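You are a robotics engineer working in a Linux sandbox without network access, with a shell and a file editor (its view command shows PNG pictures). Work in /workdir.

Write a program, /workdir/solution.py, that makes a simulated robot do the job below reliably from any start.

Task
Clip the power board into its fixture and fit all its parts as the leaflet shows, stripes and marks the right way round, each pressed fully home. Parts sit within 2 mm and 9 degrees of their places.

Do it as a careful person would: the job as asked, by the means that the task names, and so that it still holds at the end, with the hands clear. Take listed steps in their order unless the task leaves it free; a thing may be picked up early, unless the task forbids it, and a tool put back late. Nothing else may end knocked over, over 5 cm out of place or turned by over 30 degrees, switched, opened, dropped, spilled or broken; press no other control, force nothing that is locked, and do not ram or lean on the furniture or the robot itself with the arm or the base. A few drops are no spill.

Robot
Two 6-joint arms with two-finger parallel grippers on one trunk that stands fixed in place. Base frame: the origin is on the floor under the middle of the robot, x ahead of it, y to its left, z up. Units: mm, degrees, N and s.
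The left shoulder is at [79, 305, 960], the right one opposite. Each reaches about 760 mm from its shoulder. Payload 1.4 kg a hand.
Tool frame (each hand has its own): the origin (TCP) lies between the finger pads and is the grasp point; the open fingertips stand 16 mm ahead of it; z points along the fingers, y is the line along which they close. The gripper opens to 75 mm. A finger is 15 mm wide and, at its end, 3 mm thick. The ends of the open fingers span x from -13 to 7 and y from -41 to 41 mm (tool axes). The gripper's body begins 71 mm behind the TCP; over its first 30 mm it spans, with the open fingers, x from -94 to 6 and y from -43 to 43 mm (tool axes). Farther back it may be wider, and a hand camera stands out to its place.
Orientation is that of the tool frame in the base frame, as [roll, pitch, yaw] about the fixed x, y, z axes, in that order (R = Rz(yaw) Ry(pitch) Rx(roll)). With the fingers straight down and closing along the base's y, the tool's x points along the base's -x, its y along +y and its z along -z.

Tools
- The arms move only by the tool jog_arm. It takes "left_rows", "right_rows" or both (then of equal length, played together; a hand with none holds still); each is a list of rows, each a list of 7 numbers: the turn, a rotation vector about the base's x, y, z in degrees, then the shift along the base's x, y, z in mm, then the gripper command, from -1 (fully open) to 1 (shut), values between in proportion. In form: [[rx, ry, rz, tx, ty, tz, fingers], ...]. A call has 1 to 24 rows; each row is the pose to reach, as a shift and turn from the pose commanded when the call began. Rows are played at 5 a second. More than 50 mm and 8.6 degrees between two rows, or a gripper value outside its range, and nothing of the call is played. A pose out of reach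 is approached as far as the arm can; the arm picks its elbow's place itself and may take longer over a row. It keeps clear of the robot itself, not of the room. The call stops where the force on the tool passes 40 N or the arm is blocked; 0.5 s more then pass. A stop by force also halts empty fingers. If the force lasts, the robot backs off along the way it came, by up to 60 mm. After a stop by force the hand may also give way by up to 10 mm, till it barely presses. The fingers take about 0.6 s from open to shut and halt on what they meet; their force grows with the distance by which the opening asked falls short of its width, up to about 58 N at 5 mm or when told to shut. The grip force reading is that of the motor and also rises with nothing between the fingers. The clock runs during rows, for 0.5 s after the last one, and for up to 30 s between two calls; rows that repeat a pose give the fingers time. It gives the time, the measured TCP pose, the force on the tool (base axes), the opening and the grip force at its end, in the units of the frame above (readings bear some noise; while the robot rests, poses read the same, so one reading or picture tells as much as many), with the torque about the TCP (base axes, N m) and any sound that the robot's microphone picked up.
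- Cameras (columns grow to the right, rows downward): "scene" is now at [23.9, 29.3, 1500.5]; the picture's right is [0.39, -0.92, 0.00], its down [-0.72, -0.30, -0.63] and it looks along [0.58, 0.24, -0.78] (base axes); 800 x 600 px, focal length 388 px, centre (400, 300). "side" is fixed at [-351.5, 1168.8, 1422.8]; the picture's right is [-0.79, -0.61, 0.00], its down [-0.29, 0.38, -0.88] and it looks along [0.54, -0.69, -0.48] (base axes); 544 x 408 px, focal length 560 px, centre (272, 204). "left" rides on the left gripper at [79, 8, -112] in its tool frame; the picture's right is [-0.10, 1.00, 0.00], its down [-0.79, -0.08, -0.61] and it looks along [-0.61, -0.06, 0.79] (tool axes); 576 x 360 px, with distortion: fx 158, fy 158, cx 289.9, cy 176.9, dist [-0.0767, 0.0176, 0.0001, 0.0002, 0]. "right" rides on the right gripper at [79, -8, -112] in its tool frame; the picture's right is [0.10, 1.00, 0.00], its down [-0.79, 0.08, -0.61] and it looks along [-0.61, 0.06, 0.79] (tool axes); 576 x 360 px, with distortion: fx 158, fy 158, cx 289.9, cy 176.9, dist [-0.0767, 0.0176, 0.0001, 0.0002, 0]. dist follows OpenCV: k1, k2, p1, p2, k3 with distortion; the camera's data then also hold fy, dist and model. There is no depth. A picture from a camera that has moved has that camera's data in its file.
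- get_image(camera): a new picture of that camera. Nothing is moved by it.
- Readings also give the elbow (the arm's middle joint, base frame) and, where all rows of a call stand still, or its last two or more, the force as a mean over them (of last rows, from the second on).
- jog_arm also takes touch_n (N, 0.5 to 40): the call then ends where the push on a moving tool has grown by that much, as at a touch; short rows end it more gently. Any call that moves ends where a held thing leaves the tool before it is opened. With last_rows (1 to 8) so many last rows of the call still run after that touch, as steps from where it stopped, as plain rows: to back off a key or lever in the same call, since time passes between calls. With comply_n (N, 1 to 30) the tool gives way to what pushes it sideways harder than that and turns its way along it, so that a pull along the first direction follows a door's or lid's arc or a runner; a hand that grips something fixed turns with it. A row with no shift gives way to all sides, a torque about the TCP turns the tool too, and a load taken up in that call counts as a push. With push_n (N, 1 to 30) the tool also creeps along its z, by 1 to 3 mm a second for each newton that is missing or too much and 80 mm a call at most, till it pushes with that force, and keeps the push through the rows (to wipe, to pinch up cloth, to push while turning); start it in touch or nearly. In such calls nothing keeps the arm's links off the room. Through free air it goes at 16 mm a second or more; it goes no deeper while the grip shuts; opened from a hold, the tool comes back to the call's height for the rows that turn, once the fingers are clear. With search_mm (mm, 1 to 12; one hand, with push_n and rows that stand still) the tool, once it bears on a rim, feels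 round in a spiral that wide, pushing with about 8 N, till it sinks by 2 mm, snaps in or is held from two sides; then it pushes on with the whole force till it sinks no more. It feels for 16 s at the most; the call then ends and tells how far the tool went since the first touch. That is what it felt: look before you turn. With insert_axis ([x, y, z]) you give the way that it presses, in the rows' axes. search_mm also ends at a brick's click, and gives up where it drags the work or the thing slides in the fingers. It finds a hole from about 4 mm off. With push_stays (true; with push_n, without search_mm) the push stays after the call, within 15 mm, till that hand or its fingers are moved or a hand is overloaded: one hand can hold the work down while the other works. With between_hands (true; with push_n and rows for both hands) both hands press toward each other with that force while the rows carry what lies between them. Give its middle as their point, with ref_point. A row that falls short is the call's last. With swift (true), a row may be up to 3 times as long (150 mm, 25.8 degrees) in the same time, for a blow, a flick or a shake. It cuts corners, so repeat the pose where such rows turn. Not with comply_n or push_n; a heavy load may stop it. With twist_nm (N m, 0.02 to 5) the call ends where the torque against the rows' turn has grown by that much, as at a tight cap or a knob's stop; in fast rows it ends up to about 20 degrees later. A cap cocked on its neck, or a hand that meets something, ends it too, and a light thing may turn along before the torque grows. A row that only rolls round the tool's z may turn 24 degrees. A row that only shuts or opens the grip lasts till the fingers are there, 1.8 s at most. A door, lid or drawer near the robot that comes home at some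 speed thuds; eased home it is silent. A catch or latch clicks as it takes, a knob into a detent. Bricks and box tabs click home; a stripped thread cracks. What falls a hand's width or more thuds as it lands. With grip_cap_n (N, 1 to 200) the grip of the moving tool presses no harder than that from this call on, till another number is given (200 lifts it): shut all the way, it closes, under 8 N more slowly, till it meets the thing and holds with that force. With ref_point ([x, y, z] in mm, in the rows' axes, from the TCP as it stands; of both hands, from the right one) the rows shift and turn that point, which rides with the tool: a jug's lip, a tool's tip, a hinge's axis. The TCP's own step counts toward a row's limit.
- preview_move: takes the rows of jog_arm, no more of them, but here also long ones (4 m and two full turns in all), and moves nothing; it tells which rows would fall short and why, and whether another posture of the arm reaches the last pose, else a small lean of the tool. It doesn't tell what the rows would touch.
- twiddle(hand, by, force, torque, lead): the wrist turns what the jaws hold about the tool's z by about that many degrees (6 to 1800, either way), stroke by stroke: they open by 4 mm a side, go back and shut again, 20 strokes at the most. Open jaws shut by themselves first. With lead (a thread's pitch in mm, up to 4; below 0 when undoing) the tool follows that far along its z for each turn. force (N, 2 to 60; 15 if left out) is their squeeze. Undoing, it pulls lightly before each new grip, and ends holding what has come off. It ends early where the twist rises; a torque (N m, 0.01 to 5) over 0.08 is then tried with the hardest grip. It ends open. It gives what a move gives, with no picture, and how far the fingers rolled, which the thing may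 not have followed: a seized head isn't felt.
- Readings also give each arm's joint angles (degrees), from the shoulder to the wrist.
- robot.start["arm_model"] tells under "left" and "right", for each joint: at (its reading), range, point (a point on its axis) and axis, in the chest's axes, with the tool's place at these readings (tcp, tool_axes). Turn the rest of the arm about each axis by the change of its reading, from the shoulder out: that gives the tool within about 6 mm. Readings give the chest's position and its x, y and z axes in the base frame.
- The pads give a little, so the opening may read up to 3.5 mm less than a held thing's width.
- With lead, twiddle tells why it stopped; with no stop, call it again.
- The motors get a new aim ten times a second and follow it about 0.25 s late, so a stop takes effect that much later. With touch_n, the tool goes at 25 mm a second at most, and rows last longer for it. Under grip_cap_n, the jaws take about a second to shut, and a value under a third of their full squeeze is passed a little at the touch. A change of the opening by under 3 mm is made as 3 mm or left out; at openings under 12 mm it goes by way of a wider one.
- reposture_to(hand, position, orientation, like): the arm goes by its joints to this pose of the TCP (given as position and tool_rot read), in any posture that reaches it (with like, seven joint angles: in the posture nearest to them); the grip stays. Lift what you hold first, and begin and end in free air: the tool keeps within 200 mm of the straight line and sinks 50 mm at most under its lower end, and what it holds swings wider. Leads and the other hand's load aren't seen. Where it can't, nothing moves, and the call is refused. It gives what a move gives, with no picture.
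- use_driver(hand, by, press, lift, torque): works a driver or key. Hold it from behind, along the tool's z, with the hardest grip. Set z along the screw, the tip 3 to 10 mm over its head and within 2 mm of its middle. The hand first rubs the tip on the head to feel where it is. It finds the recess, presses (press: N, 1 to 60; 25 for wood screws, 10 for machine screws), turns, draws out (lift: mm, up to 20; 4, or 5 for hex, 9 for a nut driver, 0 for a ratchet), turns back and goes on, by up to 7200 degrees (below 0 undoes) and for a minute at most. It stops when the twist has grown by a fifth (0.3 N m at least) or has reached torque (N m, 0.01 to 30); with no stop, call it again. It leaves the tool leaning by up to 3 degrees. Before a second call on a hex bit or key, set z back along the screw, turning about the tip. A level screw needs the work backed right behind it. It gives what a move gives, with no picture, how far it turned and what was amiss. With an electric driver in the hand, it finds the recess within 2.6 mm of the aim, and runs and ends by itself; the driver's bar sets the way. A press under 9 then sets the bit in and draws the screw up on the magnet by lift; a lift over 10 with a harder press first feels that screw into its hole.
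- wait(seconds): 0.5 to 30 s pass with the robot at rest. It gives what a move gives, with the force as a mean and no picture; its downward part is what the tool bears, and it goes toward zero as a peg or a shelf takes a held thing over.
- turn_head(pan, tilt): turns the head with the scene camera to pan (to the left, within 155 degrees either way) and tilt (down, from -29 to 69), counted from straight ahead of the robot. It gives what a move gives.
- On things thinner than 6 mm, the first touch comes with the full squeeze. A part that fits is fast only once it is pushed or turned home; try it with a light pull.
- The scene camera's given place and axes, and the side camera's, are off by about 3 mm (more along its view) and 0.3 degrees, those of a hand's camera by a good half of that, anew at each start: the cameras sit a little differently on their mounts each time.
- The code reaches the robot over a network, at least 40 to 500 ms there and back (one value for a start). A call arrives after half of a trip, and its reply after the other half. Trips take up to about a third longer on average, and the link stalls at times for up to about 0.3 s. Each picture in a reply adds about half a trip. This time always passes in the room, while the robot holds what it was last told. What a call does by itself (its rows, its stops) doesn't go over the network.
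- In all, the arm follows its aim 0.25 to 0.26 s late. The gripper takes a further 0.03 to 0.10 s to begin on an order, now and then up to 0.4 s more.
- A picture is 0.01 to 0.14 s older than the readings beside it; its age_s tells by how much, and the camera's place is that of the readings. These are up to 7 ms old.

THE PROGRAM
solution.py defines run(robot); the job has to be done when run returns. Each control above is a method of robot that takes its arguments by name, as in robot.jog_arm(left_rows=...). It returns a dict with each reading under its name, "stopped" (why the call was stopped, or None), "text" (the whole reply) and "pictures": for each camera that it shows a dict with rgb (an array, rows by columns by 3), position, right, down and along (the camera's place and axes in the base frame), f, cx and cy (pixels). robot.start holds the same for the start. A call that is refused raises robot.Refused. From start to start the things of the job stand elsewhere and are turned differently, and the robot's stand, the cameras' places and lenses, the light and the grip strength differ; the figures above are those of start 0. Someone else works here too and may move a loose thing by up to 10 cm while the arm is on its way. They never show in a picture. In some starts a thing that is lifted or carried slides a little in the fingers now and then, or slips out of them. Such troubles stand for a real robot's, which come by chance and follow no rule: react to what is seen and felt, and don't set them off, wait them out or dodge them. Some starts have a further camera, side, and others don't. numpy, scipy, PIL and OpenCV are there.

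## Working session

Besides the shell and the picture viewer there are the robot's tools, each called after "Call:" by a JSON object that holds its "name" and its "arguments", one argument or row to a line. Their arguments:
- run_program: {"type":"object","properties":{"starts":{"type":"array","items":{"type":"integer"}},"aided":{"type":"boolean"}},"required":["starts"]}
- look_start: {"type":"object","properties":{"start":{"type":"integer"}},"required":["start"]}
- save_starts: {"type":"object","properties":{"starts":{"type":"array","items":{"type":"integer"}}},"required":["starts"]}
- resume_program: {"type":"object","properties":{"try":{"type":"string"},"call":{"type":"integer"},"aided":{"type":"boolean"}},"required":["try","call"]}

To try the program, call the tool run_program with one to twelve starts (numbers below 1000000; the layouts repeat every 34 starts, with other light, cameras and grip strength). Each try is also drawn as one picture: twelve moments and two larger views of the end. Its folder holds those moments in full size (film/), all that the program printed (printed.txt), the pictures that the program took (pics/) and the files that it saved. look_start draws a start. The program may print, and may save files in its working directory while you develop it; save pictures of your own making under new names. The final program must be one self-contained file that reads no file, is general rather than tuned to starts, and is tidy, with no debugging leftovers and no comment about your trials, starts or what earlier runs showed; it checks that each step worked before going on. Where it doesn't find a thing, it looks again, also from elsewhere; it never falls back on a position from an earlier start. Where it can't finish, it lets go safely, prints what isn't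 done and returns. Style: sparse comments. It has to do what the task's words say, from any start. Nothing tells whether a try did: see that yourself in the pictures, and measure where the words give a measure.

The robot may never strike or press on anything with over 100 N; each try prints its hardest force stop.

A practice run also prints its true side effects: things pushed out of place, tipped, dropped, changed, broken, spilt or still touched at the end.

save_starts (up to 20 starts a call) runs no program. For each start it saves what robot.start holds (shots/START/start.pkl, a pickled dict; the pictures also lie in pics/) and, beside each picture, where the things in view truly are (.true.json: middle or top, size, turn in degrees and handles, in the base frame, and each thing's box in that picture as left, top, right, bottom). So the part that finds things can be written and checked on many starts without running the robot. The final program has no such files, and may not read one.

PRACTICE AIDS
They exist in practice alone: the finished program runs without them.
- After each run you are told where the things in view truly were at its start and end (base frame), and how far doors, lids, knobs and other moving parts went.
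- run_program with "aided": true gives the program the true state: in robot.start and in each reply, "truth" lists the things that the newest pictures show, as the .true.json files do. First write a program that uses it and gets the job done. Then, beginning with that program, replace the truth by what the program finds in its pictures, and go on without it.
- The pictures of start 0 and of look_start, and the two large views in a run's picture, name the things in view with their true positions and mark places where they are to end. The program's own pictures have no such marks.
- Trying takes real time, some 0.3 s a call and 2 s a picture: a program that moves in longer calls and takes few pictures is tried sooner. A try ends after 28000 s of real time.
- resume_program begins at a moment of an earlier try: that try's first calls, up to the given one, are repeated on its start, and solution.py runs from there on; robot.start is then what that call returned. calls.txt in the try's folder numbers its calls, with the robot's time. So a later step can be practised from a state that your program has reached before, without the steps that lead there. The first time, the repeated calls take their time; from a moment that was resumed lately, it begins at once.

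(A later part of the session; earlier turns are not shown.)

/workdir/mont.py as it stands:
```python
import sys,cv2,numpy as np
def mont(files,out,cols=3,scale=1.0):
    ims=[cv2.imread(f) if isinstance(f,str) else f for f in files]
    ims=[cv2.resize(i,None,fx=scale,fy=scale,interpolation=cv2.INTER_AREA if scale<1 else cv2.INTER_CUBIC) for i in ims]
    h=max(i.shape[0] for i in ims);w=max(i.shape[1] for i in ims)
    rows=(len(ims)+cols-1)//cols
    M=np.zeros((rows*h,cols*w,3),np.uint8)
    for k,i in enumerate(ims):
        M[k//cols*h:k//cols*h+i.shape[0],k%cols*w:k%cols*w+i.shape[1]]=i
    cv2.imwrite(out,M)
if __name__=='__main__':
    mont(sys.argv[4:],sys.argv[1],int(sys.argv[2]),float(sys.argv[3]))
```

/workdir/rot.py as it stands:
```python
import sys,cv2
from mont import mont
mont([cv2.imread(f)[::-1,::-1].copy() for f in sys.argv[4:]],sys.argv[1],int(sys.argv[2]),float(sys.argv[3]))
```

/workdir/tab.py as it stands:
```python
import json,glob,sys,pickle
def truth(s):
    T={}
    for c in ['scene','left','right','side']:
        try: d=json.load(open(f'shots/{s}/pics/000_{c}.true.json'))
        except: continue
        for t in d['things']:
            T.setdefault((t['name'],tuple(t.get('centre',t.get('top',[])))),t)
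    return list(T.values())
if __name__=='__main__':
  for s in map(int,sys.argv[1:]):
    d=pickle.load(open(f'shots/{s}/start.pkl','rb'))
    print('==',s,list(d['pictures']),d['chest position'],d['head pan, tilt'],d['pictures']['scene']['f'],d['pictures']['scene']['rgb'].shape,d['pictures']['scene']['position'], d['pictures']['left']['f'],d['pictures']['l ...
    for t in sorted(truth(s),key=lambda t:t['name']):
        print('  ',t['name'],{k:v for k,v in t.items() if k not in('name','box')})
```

View /workdir/v/m.png

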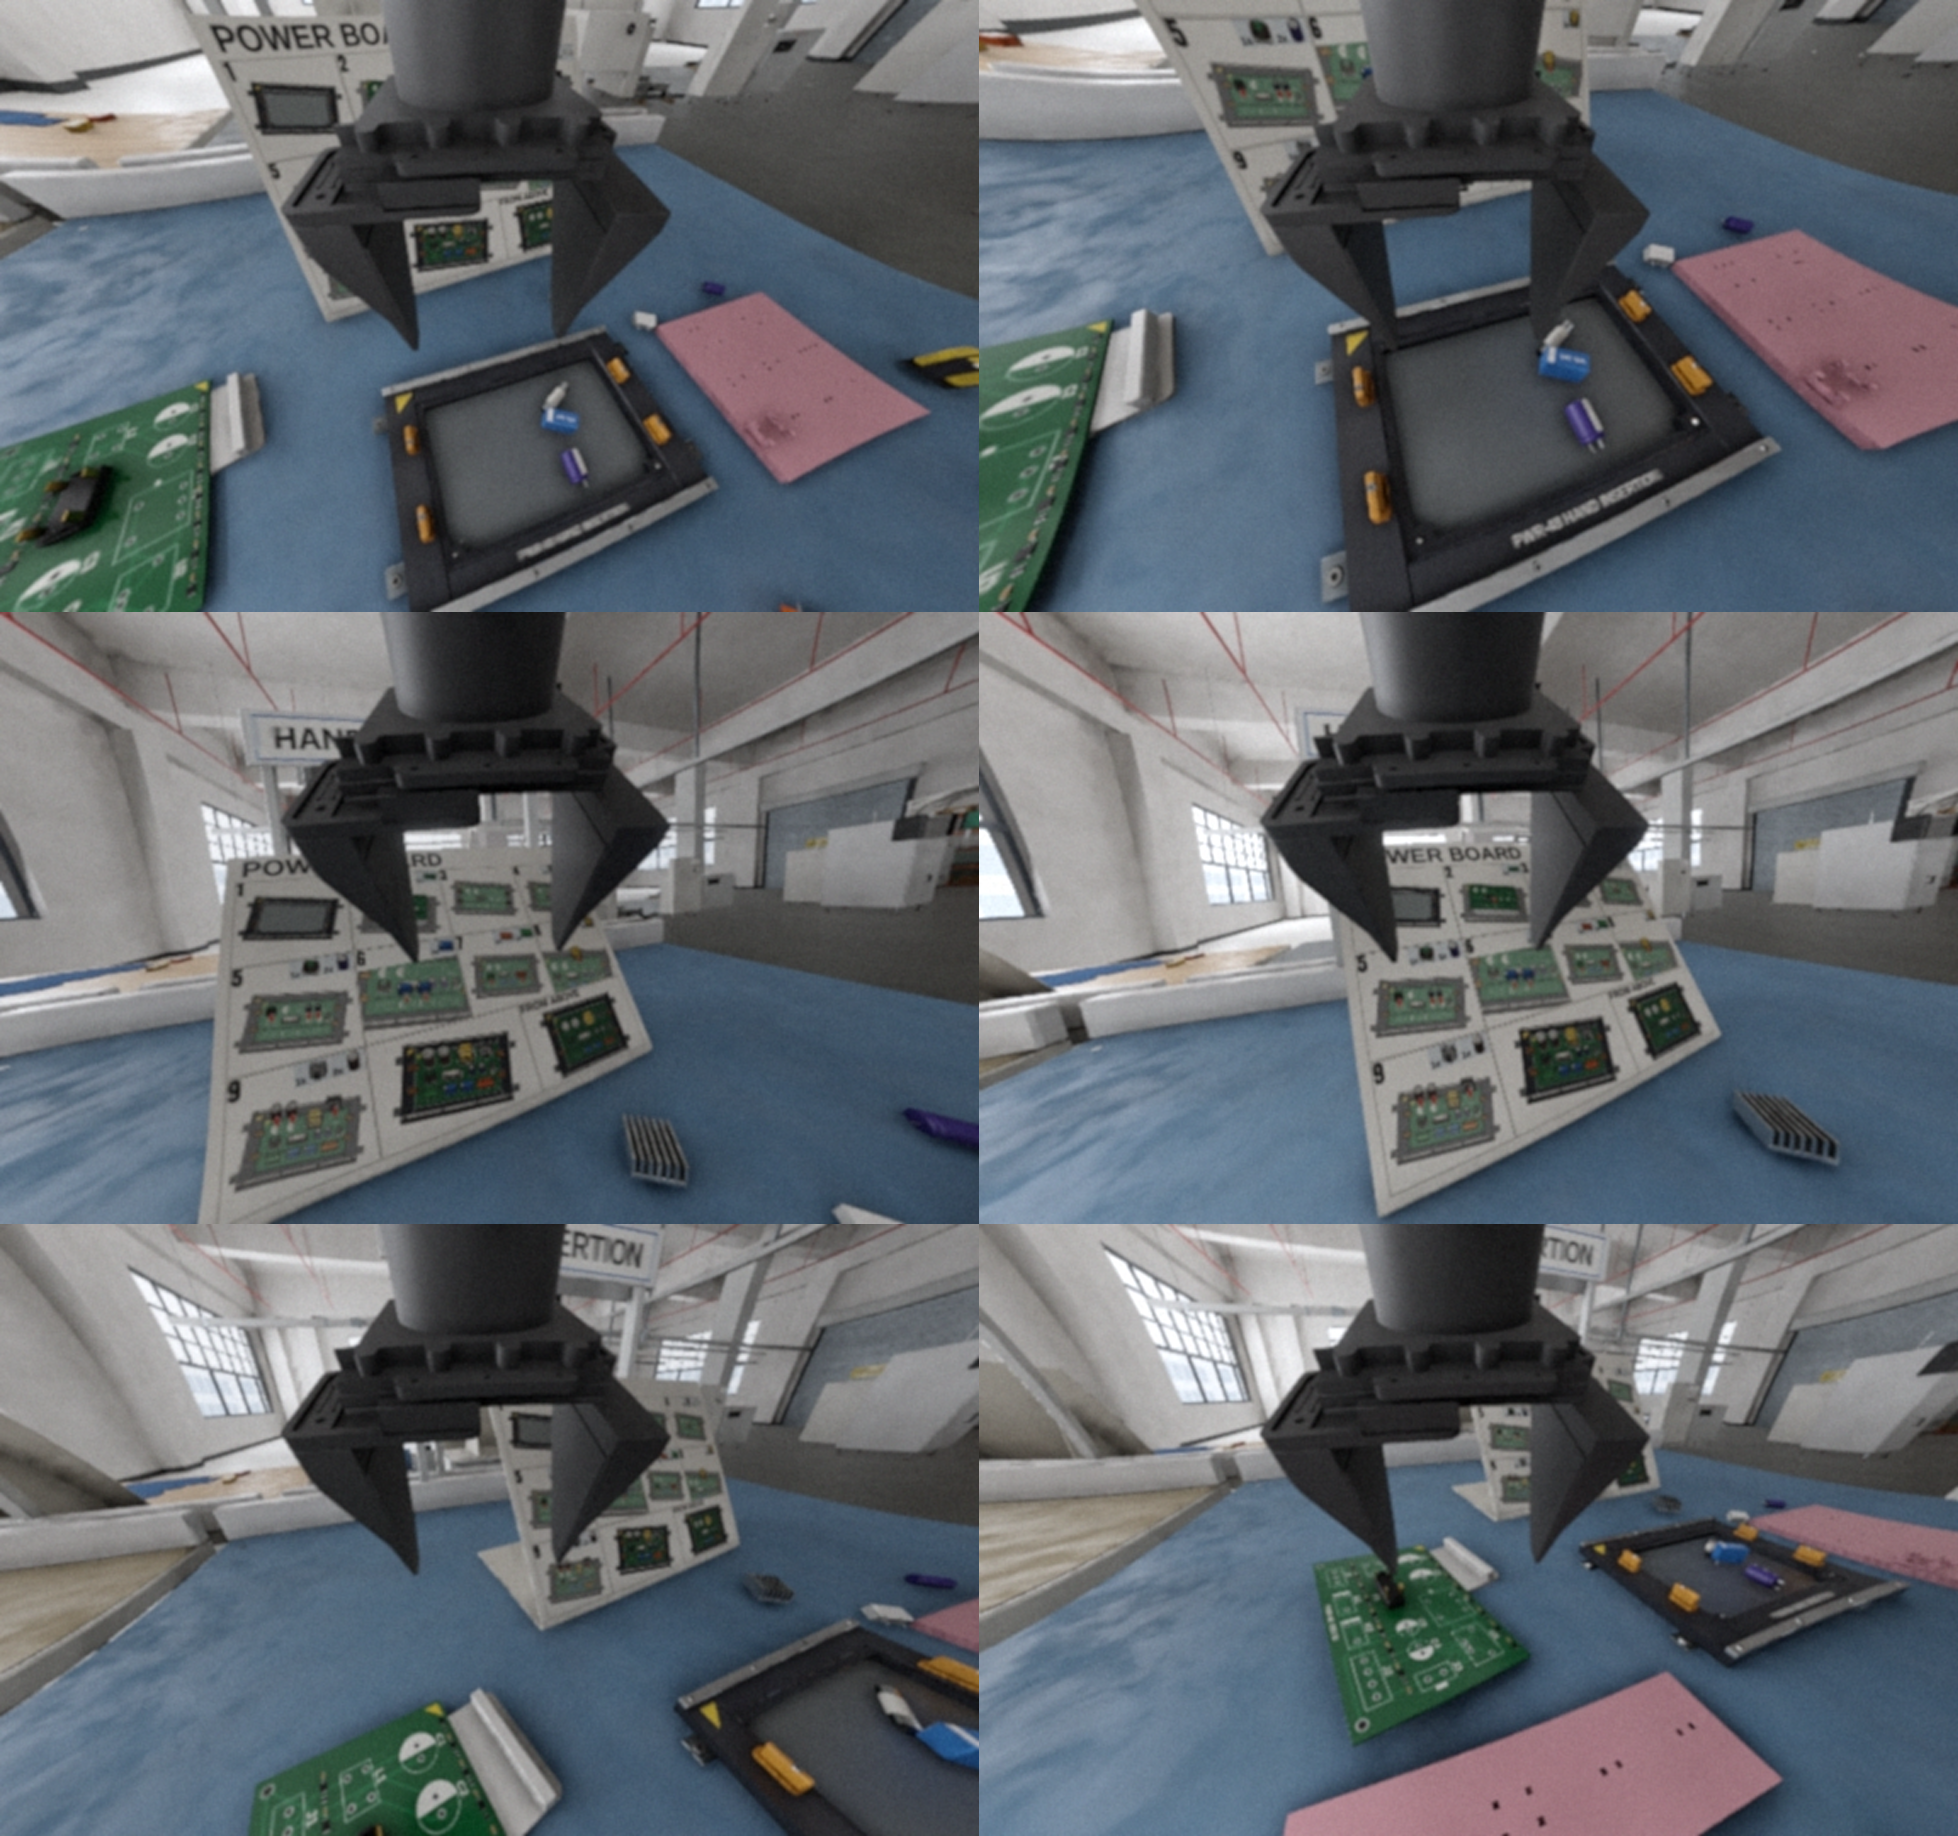

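```bash
cd /workdir; which gcc g++ cc clang tcc; pip list 2>/dev/null | head -40; python3 --version; lscpu | grep -E "Model name|Flags" | cut -c1-200
cat > kin.py <<'E'
import numpy as np, math
from scipy.spatial.transform import Rotation as Rot
def rx(a): c,s=math.cos(a),math.sin(a); return np.array([[1,0,0],[0,c,-s],[0,s,c]])
def ry(a): c,s=math.cos(a),math.sin(a); return np.array([[c,0,s],[0,1,0],[-s,0,c]])
def rz(a): c,s=math.cos(a),math.sin(a); return np.array([[c,-s,0],[s,c,0],[0,0,1]])
def RR(rpy): return Rot.from_euler('xyz',rpy,degrees=True).as_matrix()
def fk(hand,j,P=(20,264,245,60,74,166.3,44)):
    s=1 if hand=='left' else -1
    q=np.radians([j[0],j[1],j[3],j[4],j[5]-90,j[6]])
    R=rz(-s*q[0]); p=np.array([60,s*300,960.])+R@[P[0],0,0]
    R=R@ry(q[1]); p=p+R@[0,0,P[1]]
    R=R@ry(q[2]); p=p+R@[-P[3],0,P[2]]
    R=R@ry(q[3]); p=p+R@[0,0,P[4]]
    R=R@rx(-s*q[4])@rz(-s*q[5])
    return p+R@[P[6],0,P[5]],R
E
python3 - <<'E'
from kin import *
import pickle
from scipy.optimize import least_squares
D=[]
for s in range(40):
    d=pickle.load(open(f'shots/{s}/start.pkl','rb'))
    for h in('left','right'):
        m=d['arm_model'][h]; D.append((h,m['at'],np.array(m['tcp'])+[0,0,960],np.array(m['tool_axes']).T))
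for h,j,p,R in D[:6]:
    a,B=fk(h,j); print(h,(a-p).round(2),Rot.from_matrix(B@R.T).as_rotvec(degrees=True).round(2))
r=least_squares(lambda P:np.concatenate([fk(h,j,P)[0]-p for h,j,p,R in D]),[20,264,245,60,74,166.3,44]);print(r.x,np.abs(r.fun).max())
m=d['arm_model']['left'];P=np.array(m['point']);A=np.array(m['axis']);z=np.array(m['tool_axes'])[2]
print((P[5]-P[4])@np.cross(A[5],A[4]))
E
```

```text
Python 3.13.15
left [-0.    0.01  0.01] [-0.  0. -0.]
right [0.02 0.01 0.06] [ 0.   -0.01 -0.  ]
left [-0.01 -0.02  0.03] [-0.    0.    0.01]
right [ 0.05 -0.02 -0.01] [-0. -0.  0.]
left [ 0.01 -0.05 -0.02] [ 0. -0.  0.]
right [-0.04 -0.   -0.02] [0. 0. 0.]
[ 19.94548262 264.00233613 245.0525927   60.00609392  74.31266299
 165.98347999  44.00077263] 0.07605624344586204
-74.042342742which: no gcc in (/usr/local/sbin:/usr/local/bin:/usr/sbin:/usr/bin:/sbin:/bin)
which: no g++ in (/usr/local/sbin:/usr/local/bin:/usr/sbin:/usr/bin:/sbin:/bin)
which: no cc in (/usr/local/sbin:/usr/local/bin:/usr/sbin:/usr/bin:/sbin:/bin)
which: no clang in (/usr/local/sbin:/usr/local/bin:/usr/sbin:/usr/bin:/sbin:/bin)
which: no tcc in (/usr/local/sbin:/usr/local/bin:/usr/sbin:/usr/bin:/sbin:/bin)
bash: lscpu: command not found
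```

```bash
cd /workdir
cat >> kin.py <<'E'
LIM=np.radians([[-148,173],[-88,118],[2,175],[-88,88],[-88,88],[-118,118]])
SIDE={'left':1,'right':-1}
FORE,BEND=math.hypot(245,60),math.atan2(60,245)
def jq(j): return np.radians([j[0],j[1],j[3],j[4],j[5]-90,j[6]])
def T_(R=np.eye(3),p=(0,0,0)):
    T=np.eye(4);T[:3,:3]=R;T[:3,3]=p;return T
def fkq(hand,q):
    s=SIDE[hand]
    R=rz(-s*q[0]); p=np.array([60,s*300,960.])+R@[20,0,0]
    R=R@ry(q[1]); p=p+R@[0,0,264]
    R=R@ry(q[2]); p=p+R@[-60,0,245]
    R=R@ry(q[3]); p=p+R@[0,0,74]
    R=R@rx(-s*q[4])@rz(-s*q[5])
    return T_(R,p+R@[44,0,166.3])
def ik(hand,T):
    s=SIDE[hand];R=T[:3,:3]
    w=T[:3,3]-R@[44,0,166.3]-[60,s*300,960]
    az=math.atan2(w[1],w[0]); M=rz(-az)@R
    phi=math.atan2(M[0,2],M[2,2])%(2*math.pi); a=math.asin(max(-1,min(1,-M[1,2]))); b=math.atan2(M[1,0],M[1,1])
    r=math.hypot(w[0],w[1])-20-74*math.sin(phi); z=w[2]-74*math.cos(phi)
    c=(r*r+z*z-264**2-FORE**2)/(2*264*FORE)
    if abs(c)>1: return None
    e=math.acos(c); q1=math.atan2(r,z)-math.atan2(FORE*math.sin(e),264+FORE*c)
    return np.array([-s*az,q1,e+BEND,phi-q1-e-BEND,-s*a,-s*b])
def margin(q):
    if q is None: return -99
    return np.degrees(min((q-LIM[:,0]).min(),(LIM[:,1]-q).min(),q[2]-BEND-math.radians(15)))
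def tool(yaw=0,lean=0,roll=0):
    "yaw: heading away from the camera side; lean: fingers tipped that way"
    return rz(math.radians(yaw))@rx(math.radians(roll))@ry(math.radians(180-lean))
E
python3 - <<'E'
from kin import *
rng=np.random.default_rng(0)
for i in range(3):
    q=np.radians([20,30,90,40,10,30])+rng.normal(0,.2,6)
    for h in SIDE: print(np.abs(ik(h,fkq(h,q))-q).max())
print('min lean forward (yaw0) for left, z=775')
for x in (350,400,450,500,550,600,650,700):
    print(x,[next((l for l in range(-40,80,2) if margin(ik('left',T_(tool(0,l),[x,y,775])))>3),None) for y in (500,300,200,100,0,-100,-200)])
print('sideways lean (yaw -90)')
for x in (350,400,450,500,550,600,650,700):
    print(x,[next((l for l in range(-40,80,2) if margin(ik('left',T_(tool(-90,l),[x,y,775])))>3),None) for y in (500,300,200,100,0,-100,-200)])
E
```

```text
6.661338147750939e-16
6.661338147750939e-16
2.220446049250313e-16
2.220446049250313e-16
2.220446049250313e-16
2.220446049250313e-16
min lean forward (yaw0) for left, z=775
350 [-32, -40, -38, -32, -24, -2, 38]
400 [-22, -30, -28, -22, -12, 10, 46]
450 [-12, -20, -18, -12, 2, 22, 56]
500 [0, -10, -8, 0, 14, 34, 68]
550 [12, 2, 6, 12, 24, 44, None]
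600 [24, 14, 16, 24, 36, 58, None]
650 [36, 26, 28, 36, 48, 78, None]
700 [48, 38, 40, 48, 64, None, None]
sideways lean (yaw -90)
350 [-40, -40, -40, -40, -22, 2, 26]
400 [-40, -40, -40, -36, -14, 10, 34]
450 [-40, -40, -40, -28, -2, 22, 44]
500 [-40, -40, -38, -10, 14, 36, 58]
550 [-40, -40, -12, 14, 34, 54, None]
600 [None, None, None, 58, 64, None, None]
650 [None, None, None, None, None, None, None]
700 [None, None, None, None, None, None, None]
```

```bash
cd /workdir; cat > dev.py <<'E'
import numpy as np,time,json,pickle,math
from kin import *
np.set_printoptions(precision=2,suppress=True,linewidth=200)
def pose(r,h): return T_(RR(r[h+'_tool_rot']),r[h+'_position'])
class Bot:
    def __init__(s,robot):
        s.r=robot; s.last=robot.start; s.cmd={h:pose(s.last,h) for h in SIDE}; s.g={h:-1 for h in SIDE}; s.shots=[]
    def T(s,h): return pose(s.last,h)
    def q(s,h): return ik(h,s.T(h))
    def rows(s,h,Ts,**kw):
        T0=s.cmd[h]
        rows=[[*map(float,Rot.from_matrix(T[:3,:3]@T0[:3,:3].T).as_rotvec(degrees=True)),*map(float,T[:3,3]-T0[:3,3]),s.g[h]] for T in Ts]
        s.last=s.r.jog_arm(**{h+'_rows':rows},**kw); s.cmd[h]=Ts[-1]
        if s.last['stopped']: print('STOP',s.last['stopped'])
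        extra=[l for l in s.last['text'].split('\n') if l.split(':')[0] not in s.r.start and 'joints allow' not in l]
        if extra: print('  TXT',extra)
        return s.last
    def line(s,h,T,step=35,hold=0,**kw):
        T0=s.cmd[h]; rv=Rot.from_matrix(T[:3,:3]@T0[:3,:3].T).as_rotvec(); d=T[:3,3]-T0[:3,3]
        n=int(max(1,np.ceil(np.linalg.norm(d)/step),np.ceil(np.degrees(np.linalg.norm(rv))/8)))
        Ts=[T_(Rot.from_rotvec(rv*k/n).as_matrix()@T0[:3,:3],T0[:3,3]+d*k/n) for k in range(1,n+1)]+[T]*hold
        for k in range(0,len(Ts),24): r=s.rows(h,Ts[k:k+24],**kw)
        return r
    def joint(s,h,T,hold=0):
        q0=ik(h,s.cmd[h]); q1=ik(h,T); assert margin(q1)>0,('unreachable',T[:3,3],margin(q1))
        for n in range(1,100):
            Ts=[fkq(h,q0+(q1-q0)*k/n) for k in range(n+1)]
            if all(np.linalg.norm(a[:3,3]-b[:3,3])<45 and Rot.from_matrix(a[:3,:3].T@b[:3,:3]).magnitude()<.14 for a,b in zip(Ts,Ts[1:])): break
        Ts=Ts[1:]+[T]*hold
        for k in range(0,len(Ts),24): r=s.rows(h,Ts[k:k+24])
        return r
    def err(s,h): return np.degrees(ik(h,s.cmd[h])-s.q(h))
    def shot(s,cam,tag=''):
        r=s.r.get_image(camera=cam); p=dict(r['pictures'][cam]); p.update(cam=cam,tag=tag,truth=r.get('truth'),read={k:v for k,v in s.last.items() if k not in('pictures','text','truth')}); s.shots.append(p); return p
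    def save(s): pickle.dump(s.shots,open('shots.pkl','wb'))
E
cat > solution.py <<'E'
import sys; sys.path.insert(0,'/workdir')
from dev import *
def run(robot):
    b=Bot(robot); h='left'
    print(robot.preview_move(left_rows=[[0,0,0,0,0,0,-1]])['text'])
    print(robot.preview_move(left_rows=[[0,0,0,900,0,0,-1]])['text'])
    b.joint('right',T_(tool(),[250,-500,1000])); print(b.err('right'))
    b.joint(h,T_(tool(0,25),[500,200,880])); print(b.err(h))
    for k in range(3):
        b.last=robot.wait(seconds=1); print('wait',b.err(h),b.last['left_force'])
    q0=ik(h,b.cmd[h])
    for d in [0,.25,.5,1,1.5,2,2.25,2.5,2.75,3,2.5,2,1,0,-.5,-1,-1.25,-1.5,-1.75,-2,0,0,3,0,-3,0]:
        b.rows(h,[fkq(h,q0+np.radians(d)*np.array([1,1,-1,1,1,1]))] if abs(d)<9 else 0)
        print(d,np.degrees(b.q(h)-q0),b.err(h),b.last['left_force'],b.last['t'])
    for amp,n in((3,6),(2,10),(2,20)):
        b.rows(h,[fkq(h,q0+np.radians(3)*np.array([1,1,-1,1,1,1]))]*2)
        b.rows(h,[fkq(h,q0+np.radians(amp*(1-k/n)*(-1)**(k//2))*np.array([1,1,-1,1,1,1])*.7) for k in range(n+1)])
        print('dither',amp,n,b.err(h))
E
```

```text
(no output)
```

Call:
{"name": "run_program", "arguments": {
  "starts": [7,9]
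}}

```text
start 7: the program ran to its end; ended at 46 s after 39 calls; force stops 0; side effects: none; picture: runs/005_start7/film.png
truly, at the start (base frame, mm): power board middle [637.0, 318.0, 767.0], turned -96.0 degrees; signal header middle [509.0, -159.0, 746.0], turned 50.0 degrees; small capacitor middle [304.0, 9.0, 748.0], turned -88.0 degrees; small capacitor middle [310.0, -42.0, 748.0], turned -95.0 degrees; board relay middle [626.0, -321.0, 753.0], turned 119.0 degrees; board relay middle [479.0, -36.0, 754.0], turned -144.0 degrees; ring choke middle [337.0, -17.0, 756.0], turned 96.0 degrees; transformer middle [607.0, -198.0, 759.0], turned -127.0 degrees; three-way terminal middle [512.0, 496.0, 747.0], turned 146.0 degrees; four-way terminal middle [387.0, -448.0, 747.0], turned -150.0 degrees; large capacitor middle [338.0, 449.0, 752.0], turned -3.0 degrees; large capacitor middle [342.0, 153.0, 752.0], turned -102.0 degrees; finned regulator middle [297.0, -233.0, 751.0], turned 178.0 degrees; cartridge fuse middle [330.0, -114.0, 745.0], turned -176.0 degrees; front left swing clip middle [450.0, 107.0, 759.0], turned to 0.0 degrees (shut 0.0, open 90.0); front right swing clip middle [447.0, -111.0, 759.0], turned to 0.0 degrees (shut 0.0, open 90.0)
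truly, at the end (base frame, mm): power board middle [637.0, 318.0, 767.0], turned -96.0 degrees; signal header middle [509.0, -159.0, 746.0], turned 50.0 degrees; small capacitor middle [304.0, 9.0, 748.0], turned -88.0 degrees; small capacitor middle [310.0, -42.0, 748.0], turned -95.0 degrees; board relay middle [626.0, -321.0, 753.0], turned 119.0 degrees; board relay middle [479.0, -36.0, 754.0], turned -144.0 degrees; ring choke middle [337.0, -17.0, 756.0], turned 96.0 degrees; transformer middle [607.0, -198.0, 759.0], turned -127.0 degrees; three-way terminal middle [512.0, 496.0, 747.0], turned 146.0 degrees; four-way terminal middle [387.0, -448.0, 747.0], turned -150.0 degrees; large capacitor middle [338.0, 449.0, 752.0], turned -3.0 degrees; large capacitor middle [342.0, 153.0, 752.0], turned -102.0 degrees; finned regulator middle [297.0, -233.0, 751.0], turned 178.0 degrees; cartridge fuse middle [330.0, -114.0, 745.0], turned -176.0 degrees; back left swing clip middle [514.0, 106.0, 759.0], turned to 0.0 degrees (shut 0.0, open 90.0); front left swing clip middle [450.0, 107.0, 759.0], turned to 0.0 degrees (shut 0.0, open 90.0)
truly, parts that move: front left swing clip turns from 0 (shut) to 90 (open) degrees: 0 at the start, 0 to 0 on the way, 0 at the end; front right swing clip turns from 0 (shut) to 90 (open) degrees: 0 at the start, 0 to 0 on the way, 0 at the end; back left swing clip turns from 0 (shut) to 90 (open) degrees: 0 at the start, 0 to 0 on the way, 0 at the end
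.9, 1.2, 0.1] 13.1
1.5 [ 1.16  0.89 -0.98  1.21  0.83  0.9 ] [ 0.34  0.61 -0.52  0.29  0.67  0.6 ] [-1.8, 0.4, -0.2] 14.0
2 [ 1.7   1.35 -1.5   1.63  1.44  1.34] [ 0.3   0.65 -0.5   0.37  0.56  0.66] [-3.0, 0.6, -1.0] 14.8
2.25 [ 1.94  1.53 -1.76  1.88  1.65  1.67] [ 0.31  0.72 -0.49  0.37  0.6   0.58] [-0.7, 0.5, 0.3] 15.7
2.5 [ 2.33  1.81 -1.94  2.06  2.23  2.24] [ 0.17  0.69 -0.56  0.44  0.27  0.26] [-1.7, 0.8, -0.1] 16.6
2.75 [ 2.41  1.75 -1.93  2.08  2.17  2.31] [ 0.34  1.   -0.82  0.67  0.58  0.44] [-1.6, 1.4, -0.6] 17.5
3 [ 2.79  2.61 -2.68  2.87  2.71  2.77] [ 0.21  0.39 -0.32  0.13  0.29  0.23] [-1.2, 0.8, -0.6] 18.4
2.5 [ 2.59  2.59 -2.69  2.86  2.57  2.67] [-0.09 -0.09  0.19 -0.36 -0.07 -0.17] [-0.2, -0.5, 0.6] 19.3
2 [ 2.36  2.6  -2.31  2.31  2.4   2.63] [-0.36 -0.6   0.31 -0.31 -0.4  -0.63] [1.2, -1.2, -0.7] 20.2
1 [ 1.33  1.97 -1.3   1.5   1.68  1.63] [-0.33 -0.97  0.3  -0.5  -0.68 -0.63] [1.7, -0.8, 0.3] 21.1
0 [ 0.23  0.91 -0.43  0.63  0.34  0.5 ] [-0.23 -0.91  0.43 -0.63 -0.34 -0.5 ] [1.3, -0.7, 0.0] 22.0
-0.5 [-0.35  0.75 -0.47  0.49 -0.23 -0.06] [-0.15 -1.25  0.97 -0.99 -0.27 -0.44] [1.5, 0.2, 0.5] 22.9
-1 [-0.74 -0.3   0.89 -0.72 -0.66 -0.59] [-0.26 -0.7   0.11 -0.28 -0.34 -0.41] [1.3, -0.1, 0.1] 23.7
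-1.25 [-0.92 -0.31  0.95 -0.79 -0.73 -0.76] [-0.33 -0.94  0.3  -0.46 -0.52 -0.49] [1.4, -0.3, -0.2] 24.6
-1.5 [-1.12 -0.3   0.86 -0.73 -0.81 -0.94] [-0.38 -1.2   0.64 -0.77 -0.69 -0.56] [1.1, -0.9, 0.8] 25.5
-1.75 [-1.5  -0.64  1.13 -1.07 -1.36 -1.23] [-0.25 -1.11  0.62 -0.68 -0.39 -0.52] [0.9, -0.8, 0.2] 26.4
-2 [-1.69 -0.7   1.15 -1.04 -1.43 -1.59] [-0.31 -1.3   0.85 -0.96 -0.57 -0.41] [1.1, 0.2, -0.5] 27.3
0 [-0.2  -0.66  0.93 -0.54 -0.28 -0.29] [ 0.2   0.66 -0.93  0.54  0.28  0.29] [-1.6, 0.2, 0.2] 28.2
  TXT ['left_mean force: [-1.11, 0.52, 0.19]', 'right_mean force: [-0.16, -0.03, -0.29]']
0 [-0.2  -0.66  0.88 -0.51 -0.37 -0.3 ] [ 0.2   0.66 -0.88  0.51  0.37  0.3 ] [-1.6, -0.4, -0.9] 29.1
3 [ 2.75  2.16 -2.4   2.62  2.35  2.59] [ 0.25  0.84 -0.6   0.38  0.65  0.41] [-1.6, -0.1, -0.2] 30.0
0 [ 0.29  1.01 -0.5   0.62  0.48  0.38] [-0.29 -1.01  0.5  -0.62 -0.48 -0.38] [2.5, -0.5, -0.5] 30.9
-3 [-2.81 -2.29  2.43 -2.22 -2.34 -2.45] [-0.19 -0.71  0.57 -0.78 -0.66 -0.55] [2.4, -0.2, 1.1] 31.8
0 [-0.35 -0.86  0.43 -0.07 -0.39 -0.45] [ 0.35  0.86 -0.43  0.07  0.39  0.45] [-1.5, 0.7, -0.3] 32.7
dither 3 6 [-0.2   0.01 -0.12 -0.15 -0.23 -0.2 ]
dither 2 10 [-0.01  0.09 -0.28  0.09  0.    0.16]
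dither 2 20 [-0.11 -0.21 -0.14  0.   -0.19  0.05]

start 9: the program ran to its end; ended at 48 s after 39 calls; force stops 0; side effects: none; picture: runs/005_start9/film.png
truly, at the start (base frame, mm): power board middle [547.0, 376.0, 767.0], turned 97.0 degrees; signal header middle [469.0, -73.0, 746.0], turned 79.0 degrees; small capacitor middle [309.0, -65.0, 748.0], turned 170.0 degrees; small capacitor middle [370.0, -350.0, 748.0], turned 36.0 degrees; board relay middle [369.0, -95.0, 753.0], turned -54.0 degrees; board relay middle [607.0, 102.0, 753.0], turned -146.0 degrees; ring choke middle [256.0, 413.0, 756.0], turned -9.0 degrees; transformer middle [680.0, -126.0, 759.0], turned -99.0 degrees; three-way terminal middle [305.0, 389.0, 747.0], turned 91.0 degrees; four-way terminal middle [484.0, -369.0, 747.0], turned 79.0 degrees; large capacitor middle [437.0, 241.0, 752.0], turned 147.0 degrees; large capacitor middle [356.0, 161.0, 752.0], turned 155.0 degrees; finned regulator middle [322.0, -263.0, 751.0], turned 28.0 degrees; cartridge fuse middle [495.0, -292.0, 754.0], turned 52.0 degrees; narrow kitting plate middle [352.0, 402.0, 744.0], turned -79.0 degrees; front right swing clip middle [456.0, -38.0, 759.0], turned to 0.0 degrees (shut 0.0, open 90.0)
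truly, at the end (base frame, mm): power board middle [547.0, 376.0, 767.0], turned 97.0 degrees; signal header middle [469.0, -73.0, 746.0], turned 79.0 degrees; small capacitor middle [309.0, -65.0, 748.0], turned 170.0 degrees; small capacitor middle [370.0, -350.0, 748.0], turned 36.0 degrees; board relay middle [369.0, -95.0, 753.0], turned -54.0 degrees; board relay middle [607.0, 102.0, 753.0], turned -146.0 degrees; ring choke middle [256.0, 413.0, 756.0], turned -9.0 degrees; transformer middle [680.0, -126.0, 759.0], turned -99.0 degrees; three-way terminal middle [305.0, 389.0, 747.0], turned 91.0 degrees; four-way terminal middle [484.0, -369.0, 747.0], turned 79.0 degrees; large capacitor middle [437.0, 241.0, 752.0], turned 147.0 degrees; large capacitor middle [356.0, 161.0, 752.0], turned 155.0 degrees; finned regulator middle [322.0, -263.0, 751.0], turned 28.0 degrees; cartridge fuse middle [495.0, -292.0, 754.0], turned 52.0 degrees; back left swing clip middle [504.0, 184.0, 759.0], turned to 0.0 degrees (shut 0.0, open 90.0); front left swing clip middle [440.0, 179.0, 759.0], turned to 0.0 degrees (shut 0.0, open 90.0)
truly, parts that move: front right swing clip turns from 0 (shut) to 90 (open) degrees: 0 at the start, 0 to 0 on the way, 0 at the end; back left swing clip turns from 0 (shut) to 90 (open) degrees: 0 at the start, 0 to 0 on the way, 0 at the end; front left swing clip turns from 0 (shut) to 90 (open) degrees: 0 at the start, 0 to 0 on the way, 0 at the end
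] [-1.2, 0.8, -0.8] 14.6
1.5 [ 1.2   0.54 -0.65  1.13  0.81  1.02] [ 0.3   0.96 -0.85  0.37  0.69  0.48] [-1.4, 1.0, 0.5] 15.5
2 [ 1.77  1.32 -1.32  1.71  1.46  1.51] [ 0.23  0.68 -0.68  0.29  0.54  0.49] [-1.7, 1.0, 0.5] 16.4
2.25 [ 1.96  1.27 -1.28  1.65  1.59  1.78] [ 0.29  0.98 -0.97  0.6   0.66  0.47] [-0.6, 0.8, -0.1] 17.4
2.5 [ 2.28  1.93 -1.77  2.14  2.13  2.05] [ 0.22  0.57 -0.73  0.36  0.37  0.45] [-1.0, 0.7, 0.3] 18.3
2.75 [ 2.45  2.03 -1.98  2.15  2.13  2.2 ] [ 0.3   0.72 -0.77  0.6   0.62  0.55] [-1.3, 0.4, 0.5] 19.2
3 [ 2.65  2.11 -1.97  2.11  2.3   2.39] [ 0.35  0.89 -1.03  0.89  0.7   0.61] [-1.4, 0.5, -0.9] 20.1
2.5 [ 2.51  2.05 -1.89  2.05  2.15  2.25] [-0.01  0.45 -0.61  0.45  0.35  0.25] [-1.2, 0.5, -0.2] 21.0
2 [ 2.27  2.07 -2.16  2.27  2.04  2.21] [-0.27 -0.07  0.16 -0.27 -0.04 -0.21] [0.7, -0.6, -0.1] 21.9
1 [ 1.43  1.87 -0.76  0.78  1.39  1.5 ] [-0.43 -0.87 -0.24  0.22 -0.39 -0.5 ] [0.3, -0.8, -0.1] 23.0
0 [ 0.41  0.83 -0.2  -0.01  0.43  0.62] [-0.41 -0.83  0.2   0.01 -0.43 -0.62] [2.0, -1.2, 0.0] 23.9
-0.5 [-0.03  0.71 -0.02 -0.12  0.25  0.21] [-0.47 -1.21  0.52 -0.38 -0.75 -0.71] [1.3, -0.7, -0.6] 24.8
-1 [-0.66  0.1   0.41 -0.53 -0.56 -0.33] [-0.34 -1.1   0.59 -0.47 -0.44 -0.67] [1.7, -1.1, 1.0] 25.7
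-1.25 [-0.78 -0.04  0.53 -0.53 -0.65 -0.53] [-0.47 -1.21  0.72 -0.72 -0.6  -0.72] [1.1, -0.2, 0.0] 26.7
-1.5 [-1.18 -0.45  0.99 -0.89 -1.17 -0.92] [-0.32 -1.05  0.51 -0.61 -0.33 -0.58] [1.2, -0.2, -0.4] 27.6
-1.75 [-1.47 -0.48  1.01 -0.9  -1.29 -1.19] [-0.28 -1.27  0.74 -0.85 -0.46 -0.56] [1.3, -0.3, 0.6] 28.5
-2 [-1.86 -0.97  1.51 -1.6  -1.77 -1.69] [-0.14 -1.03  0.49 -0.4  -0.23 -0.31] [2.5, -1.1, 0.2] 29.4
0 [-0.31 -0.69  0.37 -0.19 -0.48 -0.42] [ 0.31  0.69 -0.37  0.19  0.48  0.42] [-2.6, 0.0, 0.6] 30.3
  TXT ['left_mean force: [-1.19, 0.7, 0.09]', 'right_mean force: [0.45, -0.51, -0.41]']
0 [-0.29 -0.77  0.49 -0.33 -0.45 -0.41] [ 0.29  0.77 -0.49  0.33  0.45  0.41] [-1.3, 0.7, 0.3] 31.3
3 [ 2.85  2.09 -1.87  2.12  2.63  2.49] [ 0.15  0.91 -1.13  0.88  0.37  0.51] [-1.3, 0.2, -0.5] 32.2
0 [ 0.23  1.22 -0.61  0.32  0.49  0.48] [-0.23 -1.22  0.61 -0.32 -0.49 -0.48] [1.5, -0.4, 0.8] 33.1
-3 [-3.07 -1.91  2.08 -2.51 -2.8  -2.88] [ 0.07 -1.09  0.92 -0.49 -0.2  -0.12] [1.7, -0.6, 0.8] 34.0
0 [-0.14 -0.82  1.05 -1.02 -0.34 -0.3 ] [ 0.14  0.82 -1.05  1.02  0.34  0.3 ] [-0.4, -0.9, 0.7] 35.0
dither 3 6 [-0.1  -0.01 -0.09 -0.12 -0.08 -0.29]
dither 2 10 [ 0.04 -0.17 -0.13 -0.11 -0.01  0.18]
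dither 2 20 [ 0.03 -0.28 -0.32  0.08 -0.02 -0.12]
```

```bash
cd /workdir; for d in $(ls -d runs/* | tail -2); do echo $d; cat $d/printed.txt | cut -c1-250; stat -c '%y %n' $d/solution.py $d/printed.txt; done
```

```text
runs/005_start7
every row is in reach
left hand would fall short: row 1 (row 1: joint 4 at its end (1 is at the shoulder); short by 777.0 mm and 0.0 degrees; no clear posture reaches the last pose from here)
[-0.21 -0.66 -0.36  0.35 -0.44 -0.12]
[-0.12  0.97  0.14 -0.42  0.37 -0.12]
wait [-0.05  0.84  0.17 -0.42  0.32 -0.07] [-0.5, -0.1, 0.1]
wait [-0.05  0.84  0.17 -0.42  0.32 -0.07] [-0.1, -0.4, 0.4]
wait [-0.05  0.84  0.17 -0.42  0.32 -0.07] [-1.4, -0.9, -0.2]
  TXT ['left_mean force: [-0.2, 0.02, 0.29]', 'right_mean force: [-0.25, 0.09, -0.77]']
0 [ 0.05 -0.84 -0.17  0.42 -0.32  0.07] [-0.05  0.84  0.17 -0.42  0.32 -0.07] [0.0, 0.8, 0.0] 10.4
0.25 [ 0.2  -0.68 -0.2   0.39 -0.32  0.13] [ 0.05  0.93 -0.05 -0.14  0.57  0.12] [0.0, 0.2, 0.9] 11.3
0.5 [ 0.33 -0.37 -0.27  0.52  0.36  0.46] [ 0.17  0.87 -0.23 -0.02  0.14  0.04] [-0.1, 0.2, 0.2] 12.2
1 [ 0.7  -0.1  -0.2   0.42  0.52  0.73] [ 0.3   1.1  -0.8   0.58  0.48  0.27] [-1.9, 1.2, 0.1] 13.1
1.5 [ 1.16  0.89 -0.98  1.21  0.83  0.9 ] [ 0.34  0.61 -0.52  0.29  0.67  0.6 ] [-1.8, 0.4, -0.2] 14.0
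2 [ 1.7   1.35 -1.5   1.63  1.44  1.34] [ 0.3   0.65 -0.5   0.37  0.56  0.66] [-3.0, 0.6, -1.0] 14.8
2.25 [ 1.94  1.53 -1.76  1.88  1.65  1.67] [ 0.31  0.72 -0.49  0.37  0.6   0.58] [-0.7, 0.5, 0.3] 15.7
2.5 [ 2.33  1.81 -1.94  2.06  2.23  2.24] [ 0.17  0.69 -0.56  0.44  0.27  0.26] [-1.7, 0.8, -0.1] 16.6
2.75 [ 2.41  1.75 -1.93  2.08  2.17  2.31] [ 0.34  1.   -0.82  0.67  0.58  0.44] [-1.6, 1.4, -0.6] 17.5
3 [ 2.79  2.61 -2.68  2.87  2.71  2.77] [ 0.21  0.39 -0.32  0.13  0.29  0.23] [-1.2, 0.8, -0.6] 18.4
2.5 [ 2.59  2.59 -2.69  2.86  2.57  2.67] [-0.09 -0.09  0.19 -0.36 -0.07 -0.17] [-0.2, -0.5, 0.6] 19.3
2 [ 2.36  2.6  -2.31  2.31  2.4   2.63] [-0.36 -0.6   0.31 -0.31 -0.4  -0.63] [1.2, -1.2, -0.7] 20.2
1 [ 1.33  1.97 -1.3   1.5   1.68  1.63] [-0.33 -0.97  0.3  -0.5  -0.68 -0.63] [1.7, -0.8, 0.3] 21.1
0 [ 0.23  0.91 -0.43  0.63  0.34  0.5 ] [-0.23 -0.91  0.43 -0.63 -0.34 -0.5 ] [1.3, -0.7, 0.0] 22.0
-0.5 [-0.35  0.75 -0.47  0.49 -0.23 -0.06] [-0.15 -1.25  0.97 -0.99 -0.27 -0.44] [1.5, 0.2, 0.5] 22.9
-1 [-0.74 -0.3   0.89 -0.72 -0.66 -0.59] [-0.26 -0.7   0.11 -0.28 -0.34 -0.41] [1.3, -0.1, 0.1] 23.7
-1.25 [-0.92 -0.31  0.95 -0.79 -0.73 -0.76] [-0.33 -0.94  0.3  -0.46 -0.52 -0.49] [1.4, -0.3, -0.2] 24.6
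-1.5 [-1.12 -0.3   0.86 -0.73 -0.81 -0.94] [-0.38 -1.2   0.64 -0.77 -0.69 -0.56] [1.1, -0.9, 0.8] 25.5
-1.75 [-1.5  -0.64  1.13 -1.07 -1.36 -1.23] [-0.25 -1.11  0.62 -0.68 -0.39 -0.52] [0.9, -0.8, 0.2] 26.4
-2 [-1.69 -0.7   1.15 -1.04 -1.43 -1.59] [-0.31 -1.3   0.85 -0.96 -0.57 -0.41] [1.1, 0.2, -0.5] 27.3
0 [-0.2  -0.66  0.93 -0.54 -0.28 -0.29] [ 0.2   0.66 -0.93  0.54  0.28  0.29] [-1.6, 0.2, 0.2] 28.2
  TXT ['left_mean force: [-1.11, 0.52, 0.19]', 'right_mean force: [-0.16, -0.03, -0.29]']
0 [-0.2  -0.66  0.88 -0.51 -0.37 -0.3 ] [ 0.2   0.66 -0.88  0.51  0.37  0.3 ] [-1.6, -0.4, -0.9] 29.1
3 [ 2.75  2.16 -2.4   2.62  2.35  2.59] [ 0.25  0.84 -0.6   0.38  0.65  0.41] [-1.6, -0.1, -0.2] 30.0
0 [ 0.29  1.01 -0.5   0.62  0.48  0.38] [-0.29 -1.01  0.5  -0.62 -0.48 -0.38] [2.5, -0.5, -0.5] 30.9
-3 [-2.81 -2.29  2.43 -2.22 -2.34 -2.45] [-0.19 -0.71  0.57 -0.78 -0.66 -0.55] [2.4, -0.2, 1.1] 31.8
0 [-0.35 -0.86  0.43 -0.07 -0.39 -0.45] [ 0.35  0.86 -0.43  0.07  0.39  0.45] [-1.5, 0.7, -0.3] 32.7
dither 3 6 [-0.2   0.01 -0.12 -0.15 -0.23 -0.2 ]
dither 2 10 [-0.01  0.09 -0.28  0.09  0.    0.16]
dither 2 20 [-0.11 -0.21 -0.14  0.   -0.19  0.05]
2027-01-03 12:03:29.751589781 +0000 runs/005_start7/solution.py
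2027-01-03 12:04:07.635292968 +0000 runs/005_start7/printed.txt
runs/005_start9
every row is in reach
left hand would fall short: row 1 (row 1: joint 4 at its end (1 is at the shoulder); short by 725.0 mm and 0.0 degrees; no clear posture reaches the last pose from here)
[-0.31 -0.37 -0.64  0.11 -0.63 -0.41]
[ 0.28  0.29 -0.12 -0.49  0.42  0.5 ]
wait [ 0.3   0.33 -0.16 -0.37  0.5   0.52] [-2.7, -0.3, -0.5]
wait [ 0.3   0.33 -0.16 -0.37  0.5   0.52] [-1.0, -1.4, 0.1]
wait [ 0.3   0.33 -0.16 -0.37  0.5   0.52] [-1.5, 0.0, -0.6]
  TXT ['left_mean force: [-1.37, 0.52, 0.3]', 'right_mean force: [0.29, -0.22, -0.18]']
0 [-0.3  -0.33  0.16  0.37 -0.5  -0.52] [ 0.3   0.33 -0.16 -0.37  0.5   0.52] [-1.1, 0.2, -0.4] 11.8
0.25 [-0.18 -0.36  0.16  0.32 -0.39 -0.33] [ 0.43  0.61 -0.41 -0.07  0.64  0.58] [-1.0, 0.2, 1.3] 12.8
0.5 [ 0.23 -0.09 -0.22  0.62 -0.01  0.15] [ 0.27  0.59 -0.28 -0.12  0.51  0.35] [-1.7, -0.3, -0.7] 13.7
1 [ 0.82  0.35 -0.59  1.13  0.72  0.74] [ 0.18  0.65 -0.41 -0.13  0.28  0.26] [-1.2, 0.8, -0.8] 14.6
1.5 [ 1.2   0.54 -0.65  1.13  0.81  1.02] [ 0.3   0.96 -0.85  0.37  0.69  0.48] [-1.4, 1.0, 0.5] 15.5
2 [ 1.77  1.32 -1.32  1.71  1.46  1.51] [ 0.23  0.68 -0.68  0.29  0.54  0.49] [-1.7, 1.0, 0.5] 16.4
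2.25 [ 1.96  1.27 -1.28  1.65  1.59  1.78] [ 0.29  0.98 -0.97  0.6   0.66  0.47] [-0.6, 0.8, -0.1] 17.4
2.5 [ 2.28  1.93 -1.77  2.14  2.13  2.05] [ 0.22  0.57 -0.73  0.36  0.37  0.45] [-1.0, 0.7, 0.3] 18.3
2.75 [ 2.45  2.03 -1.98  2.15  2.13  2.2 ] [ 0.3   0.72 -0.77  0.6   0.62  0.55] [-1.3, 0.4, 0.5] 19.2
3 [ 2.65  2.11 -1.97  2.11  2.3   2.39] [ 0.35  0.89 -1.03  0.89  0.7   0.61] [-1.4, 0.5, -0.9] 20.1
2.5 [ 2.51  2.05 -1.89  2.05  2.15  2.25] [-0.01  0.45 -0.61  0.45  0.35  0.25] [-1.2, 0.5, -0.2] 21.0
2 [ 2.27  2.07 -2.16  2.27  2.04  2.21] [-0.27 -0.07  0.16 -0.27 -0.04 -0.21] [0.7, -0.6, -0.1] 21.9
1 [ 1.43  1.87 -0.76  0.78  1.39  1.5 ] [-0.43 -0.87 -0.24  0.22 -0.39 -0.5 ] [0.3, -0.8, -0.1] 23.0
0 [ 0.41  0.83 -0.2  -0.01  0.43  0.62] [-0.41 -0.83  0.2   0.01 -0.43 -0.62] [2.0, -1.2, 0.0] 23.9
-0.5 [-0.03  0.71 -0.02 -0.12  0.25  0.21] [-0.47 -1.21  0.52 -0.38 -0.75 -0.71] [1.3, -0.7, -0.6] 24.8
-1 [-0.66  0.1   0.41 -0.53 -0.56 -0.33] [-0.34 -1.1   0.59 -0.47 -0.44 -0.67] [1.7, -1.1, 1.0] 25.7
-1.25 [-0.78 -0.04  0.53 -0.53 -0.65 -0.53] [-0.47 -1.21  0.72 -0.72 -0.6  -0.72] [1.1, -0.2, 0.0] 26.7
-1.5 [-1.18 -0.45  0.99 -0.89 -1.17 -0.92] [-0.32 -1.05  0.51 -0.61 -0.33 -0.58] [1.2, -0.2, -0.4] 27.6
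-1.75 [-1.47 -0.48  1.01 -0.9  -1.29 -1.19] [-0.28 -1.27  0.74 -0.85 -0.46 -0.56] [1.3, -0.3, 0.6] 28.5
-2 [-1.86 -0.97  1.51 -1.6  -1.77 -1.69] [-0.14 -1.03  0.49 -0.4  -0.23 -0.31] [2.5, -1.1, 0.2] 29.4
0 [-0.31 -0.69  0.37 -0.19 -0.48 -0.42] [ 0.31  0.69 -0.37  0.19  0.48  0.42] [-2.6, 0.0, 0.6] 30.3
  TXT ['left_mean force: [-1.19, 0.7, 0.09]', 'right_mean force: [0.45, -0.51, -0.41]']
0 [-0.29 -0.77  0.49 -0.33 -0.45 -0.41] [ 0.29  0.77 -0.49  0.33  0.45  0.41] [-1.3, 0.7, 0.3] 31.3
3 [ 2.85  2.09 -1.87  2.12  2.63  2.49] [ 0.15  0.91 -1.13  0.88  0.37  0.51] [-1.3, 0.2, -0.5] 32.2
0 [ 0.23  1.22 -0.61  0.32  0.49  0.48] [-0.23 -1.22  0.61 -0.32 -0.49 -0.48] [1.5, -0.4, 0.8] 33.1
-3 [-3.07 -1.91  2.08 -2.51 -2.8  -2.88] [ 0.07 -1.09  0.92 -0.49 -0.2  -0.12] [1.7, -0.6, 0.8] 34.0
0 [-0.14 -0.82  1.05 -1.02 -0.34 -0.3 ] [ 0.14  0.82 -1.05  1.02  0.34  0.3 ] [-0.4, -0.9, 0.7] 35.0
dither 3 6 [-0.1  -0.01 -0.09 -0.12 -0.08 -0.29]
dither 2 10 [ 0.04 -0.17 -0.13 -0.11 -0.01  0.18]
dither 2 20 [ 0.03 -0.28 -0.32  0.08 -0.02 -0.12]
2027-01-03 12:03:28.764249585 +0000 runs/005_start9/solution.py
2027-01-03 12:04:06.390000403 +0000 runs/005_start9/printed.txt
```

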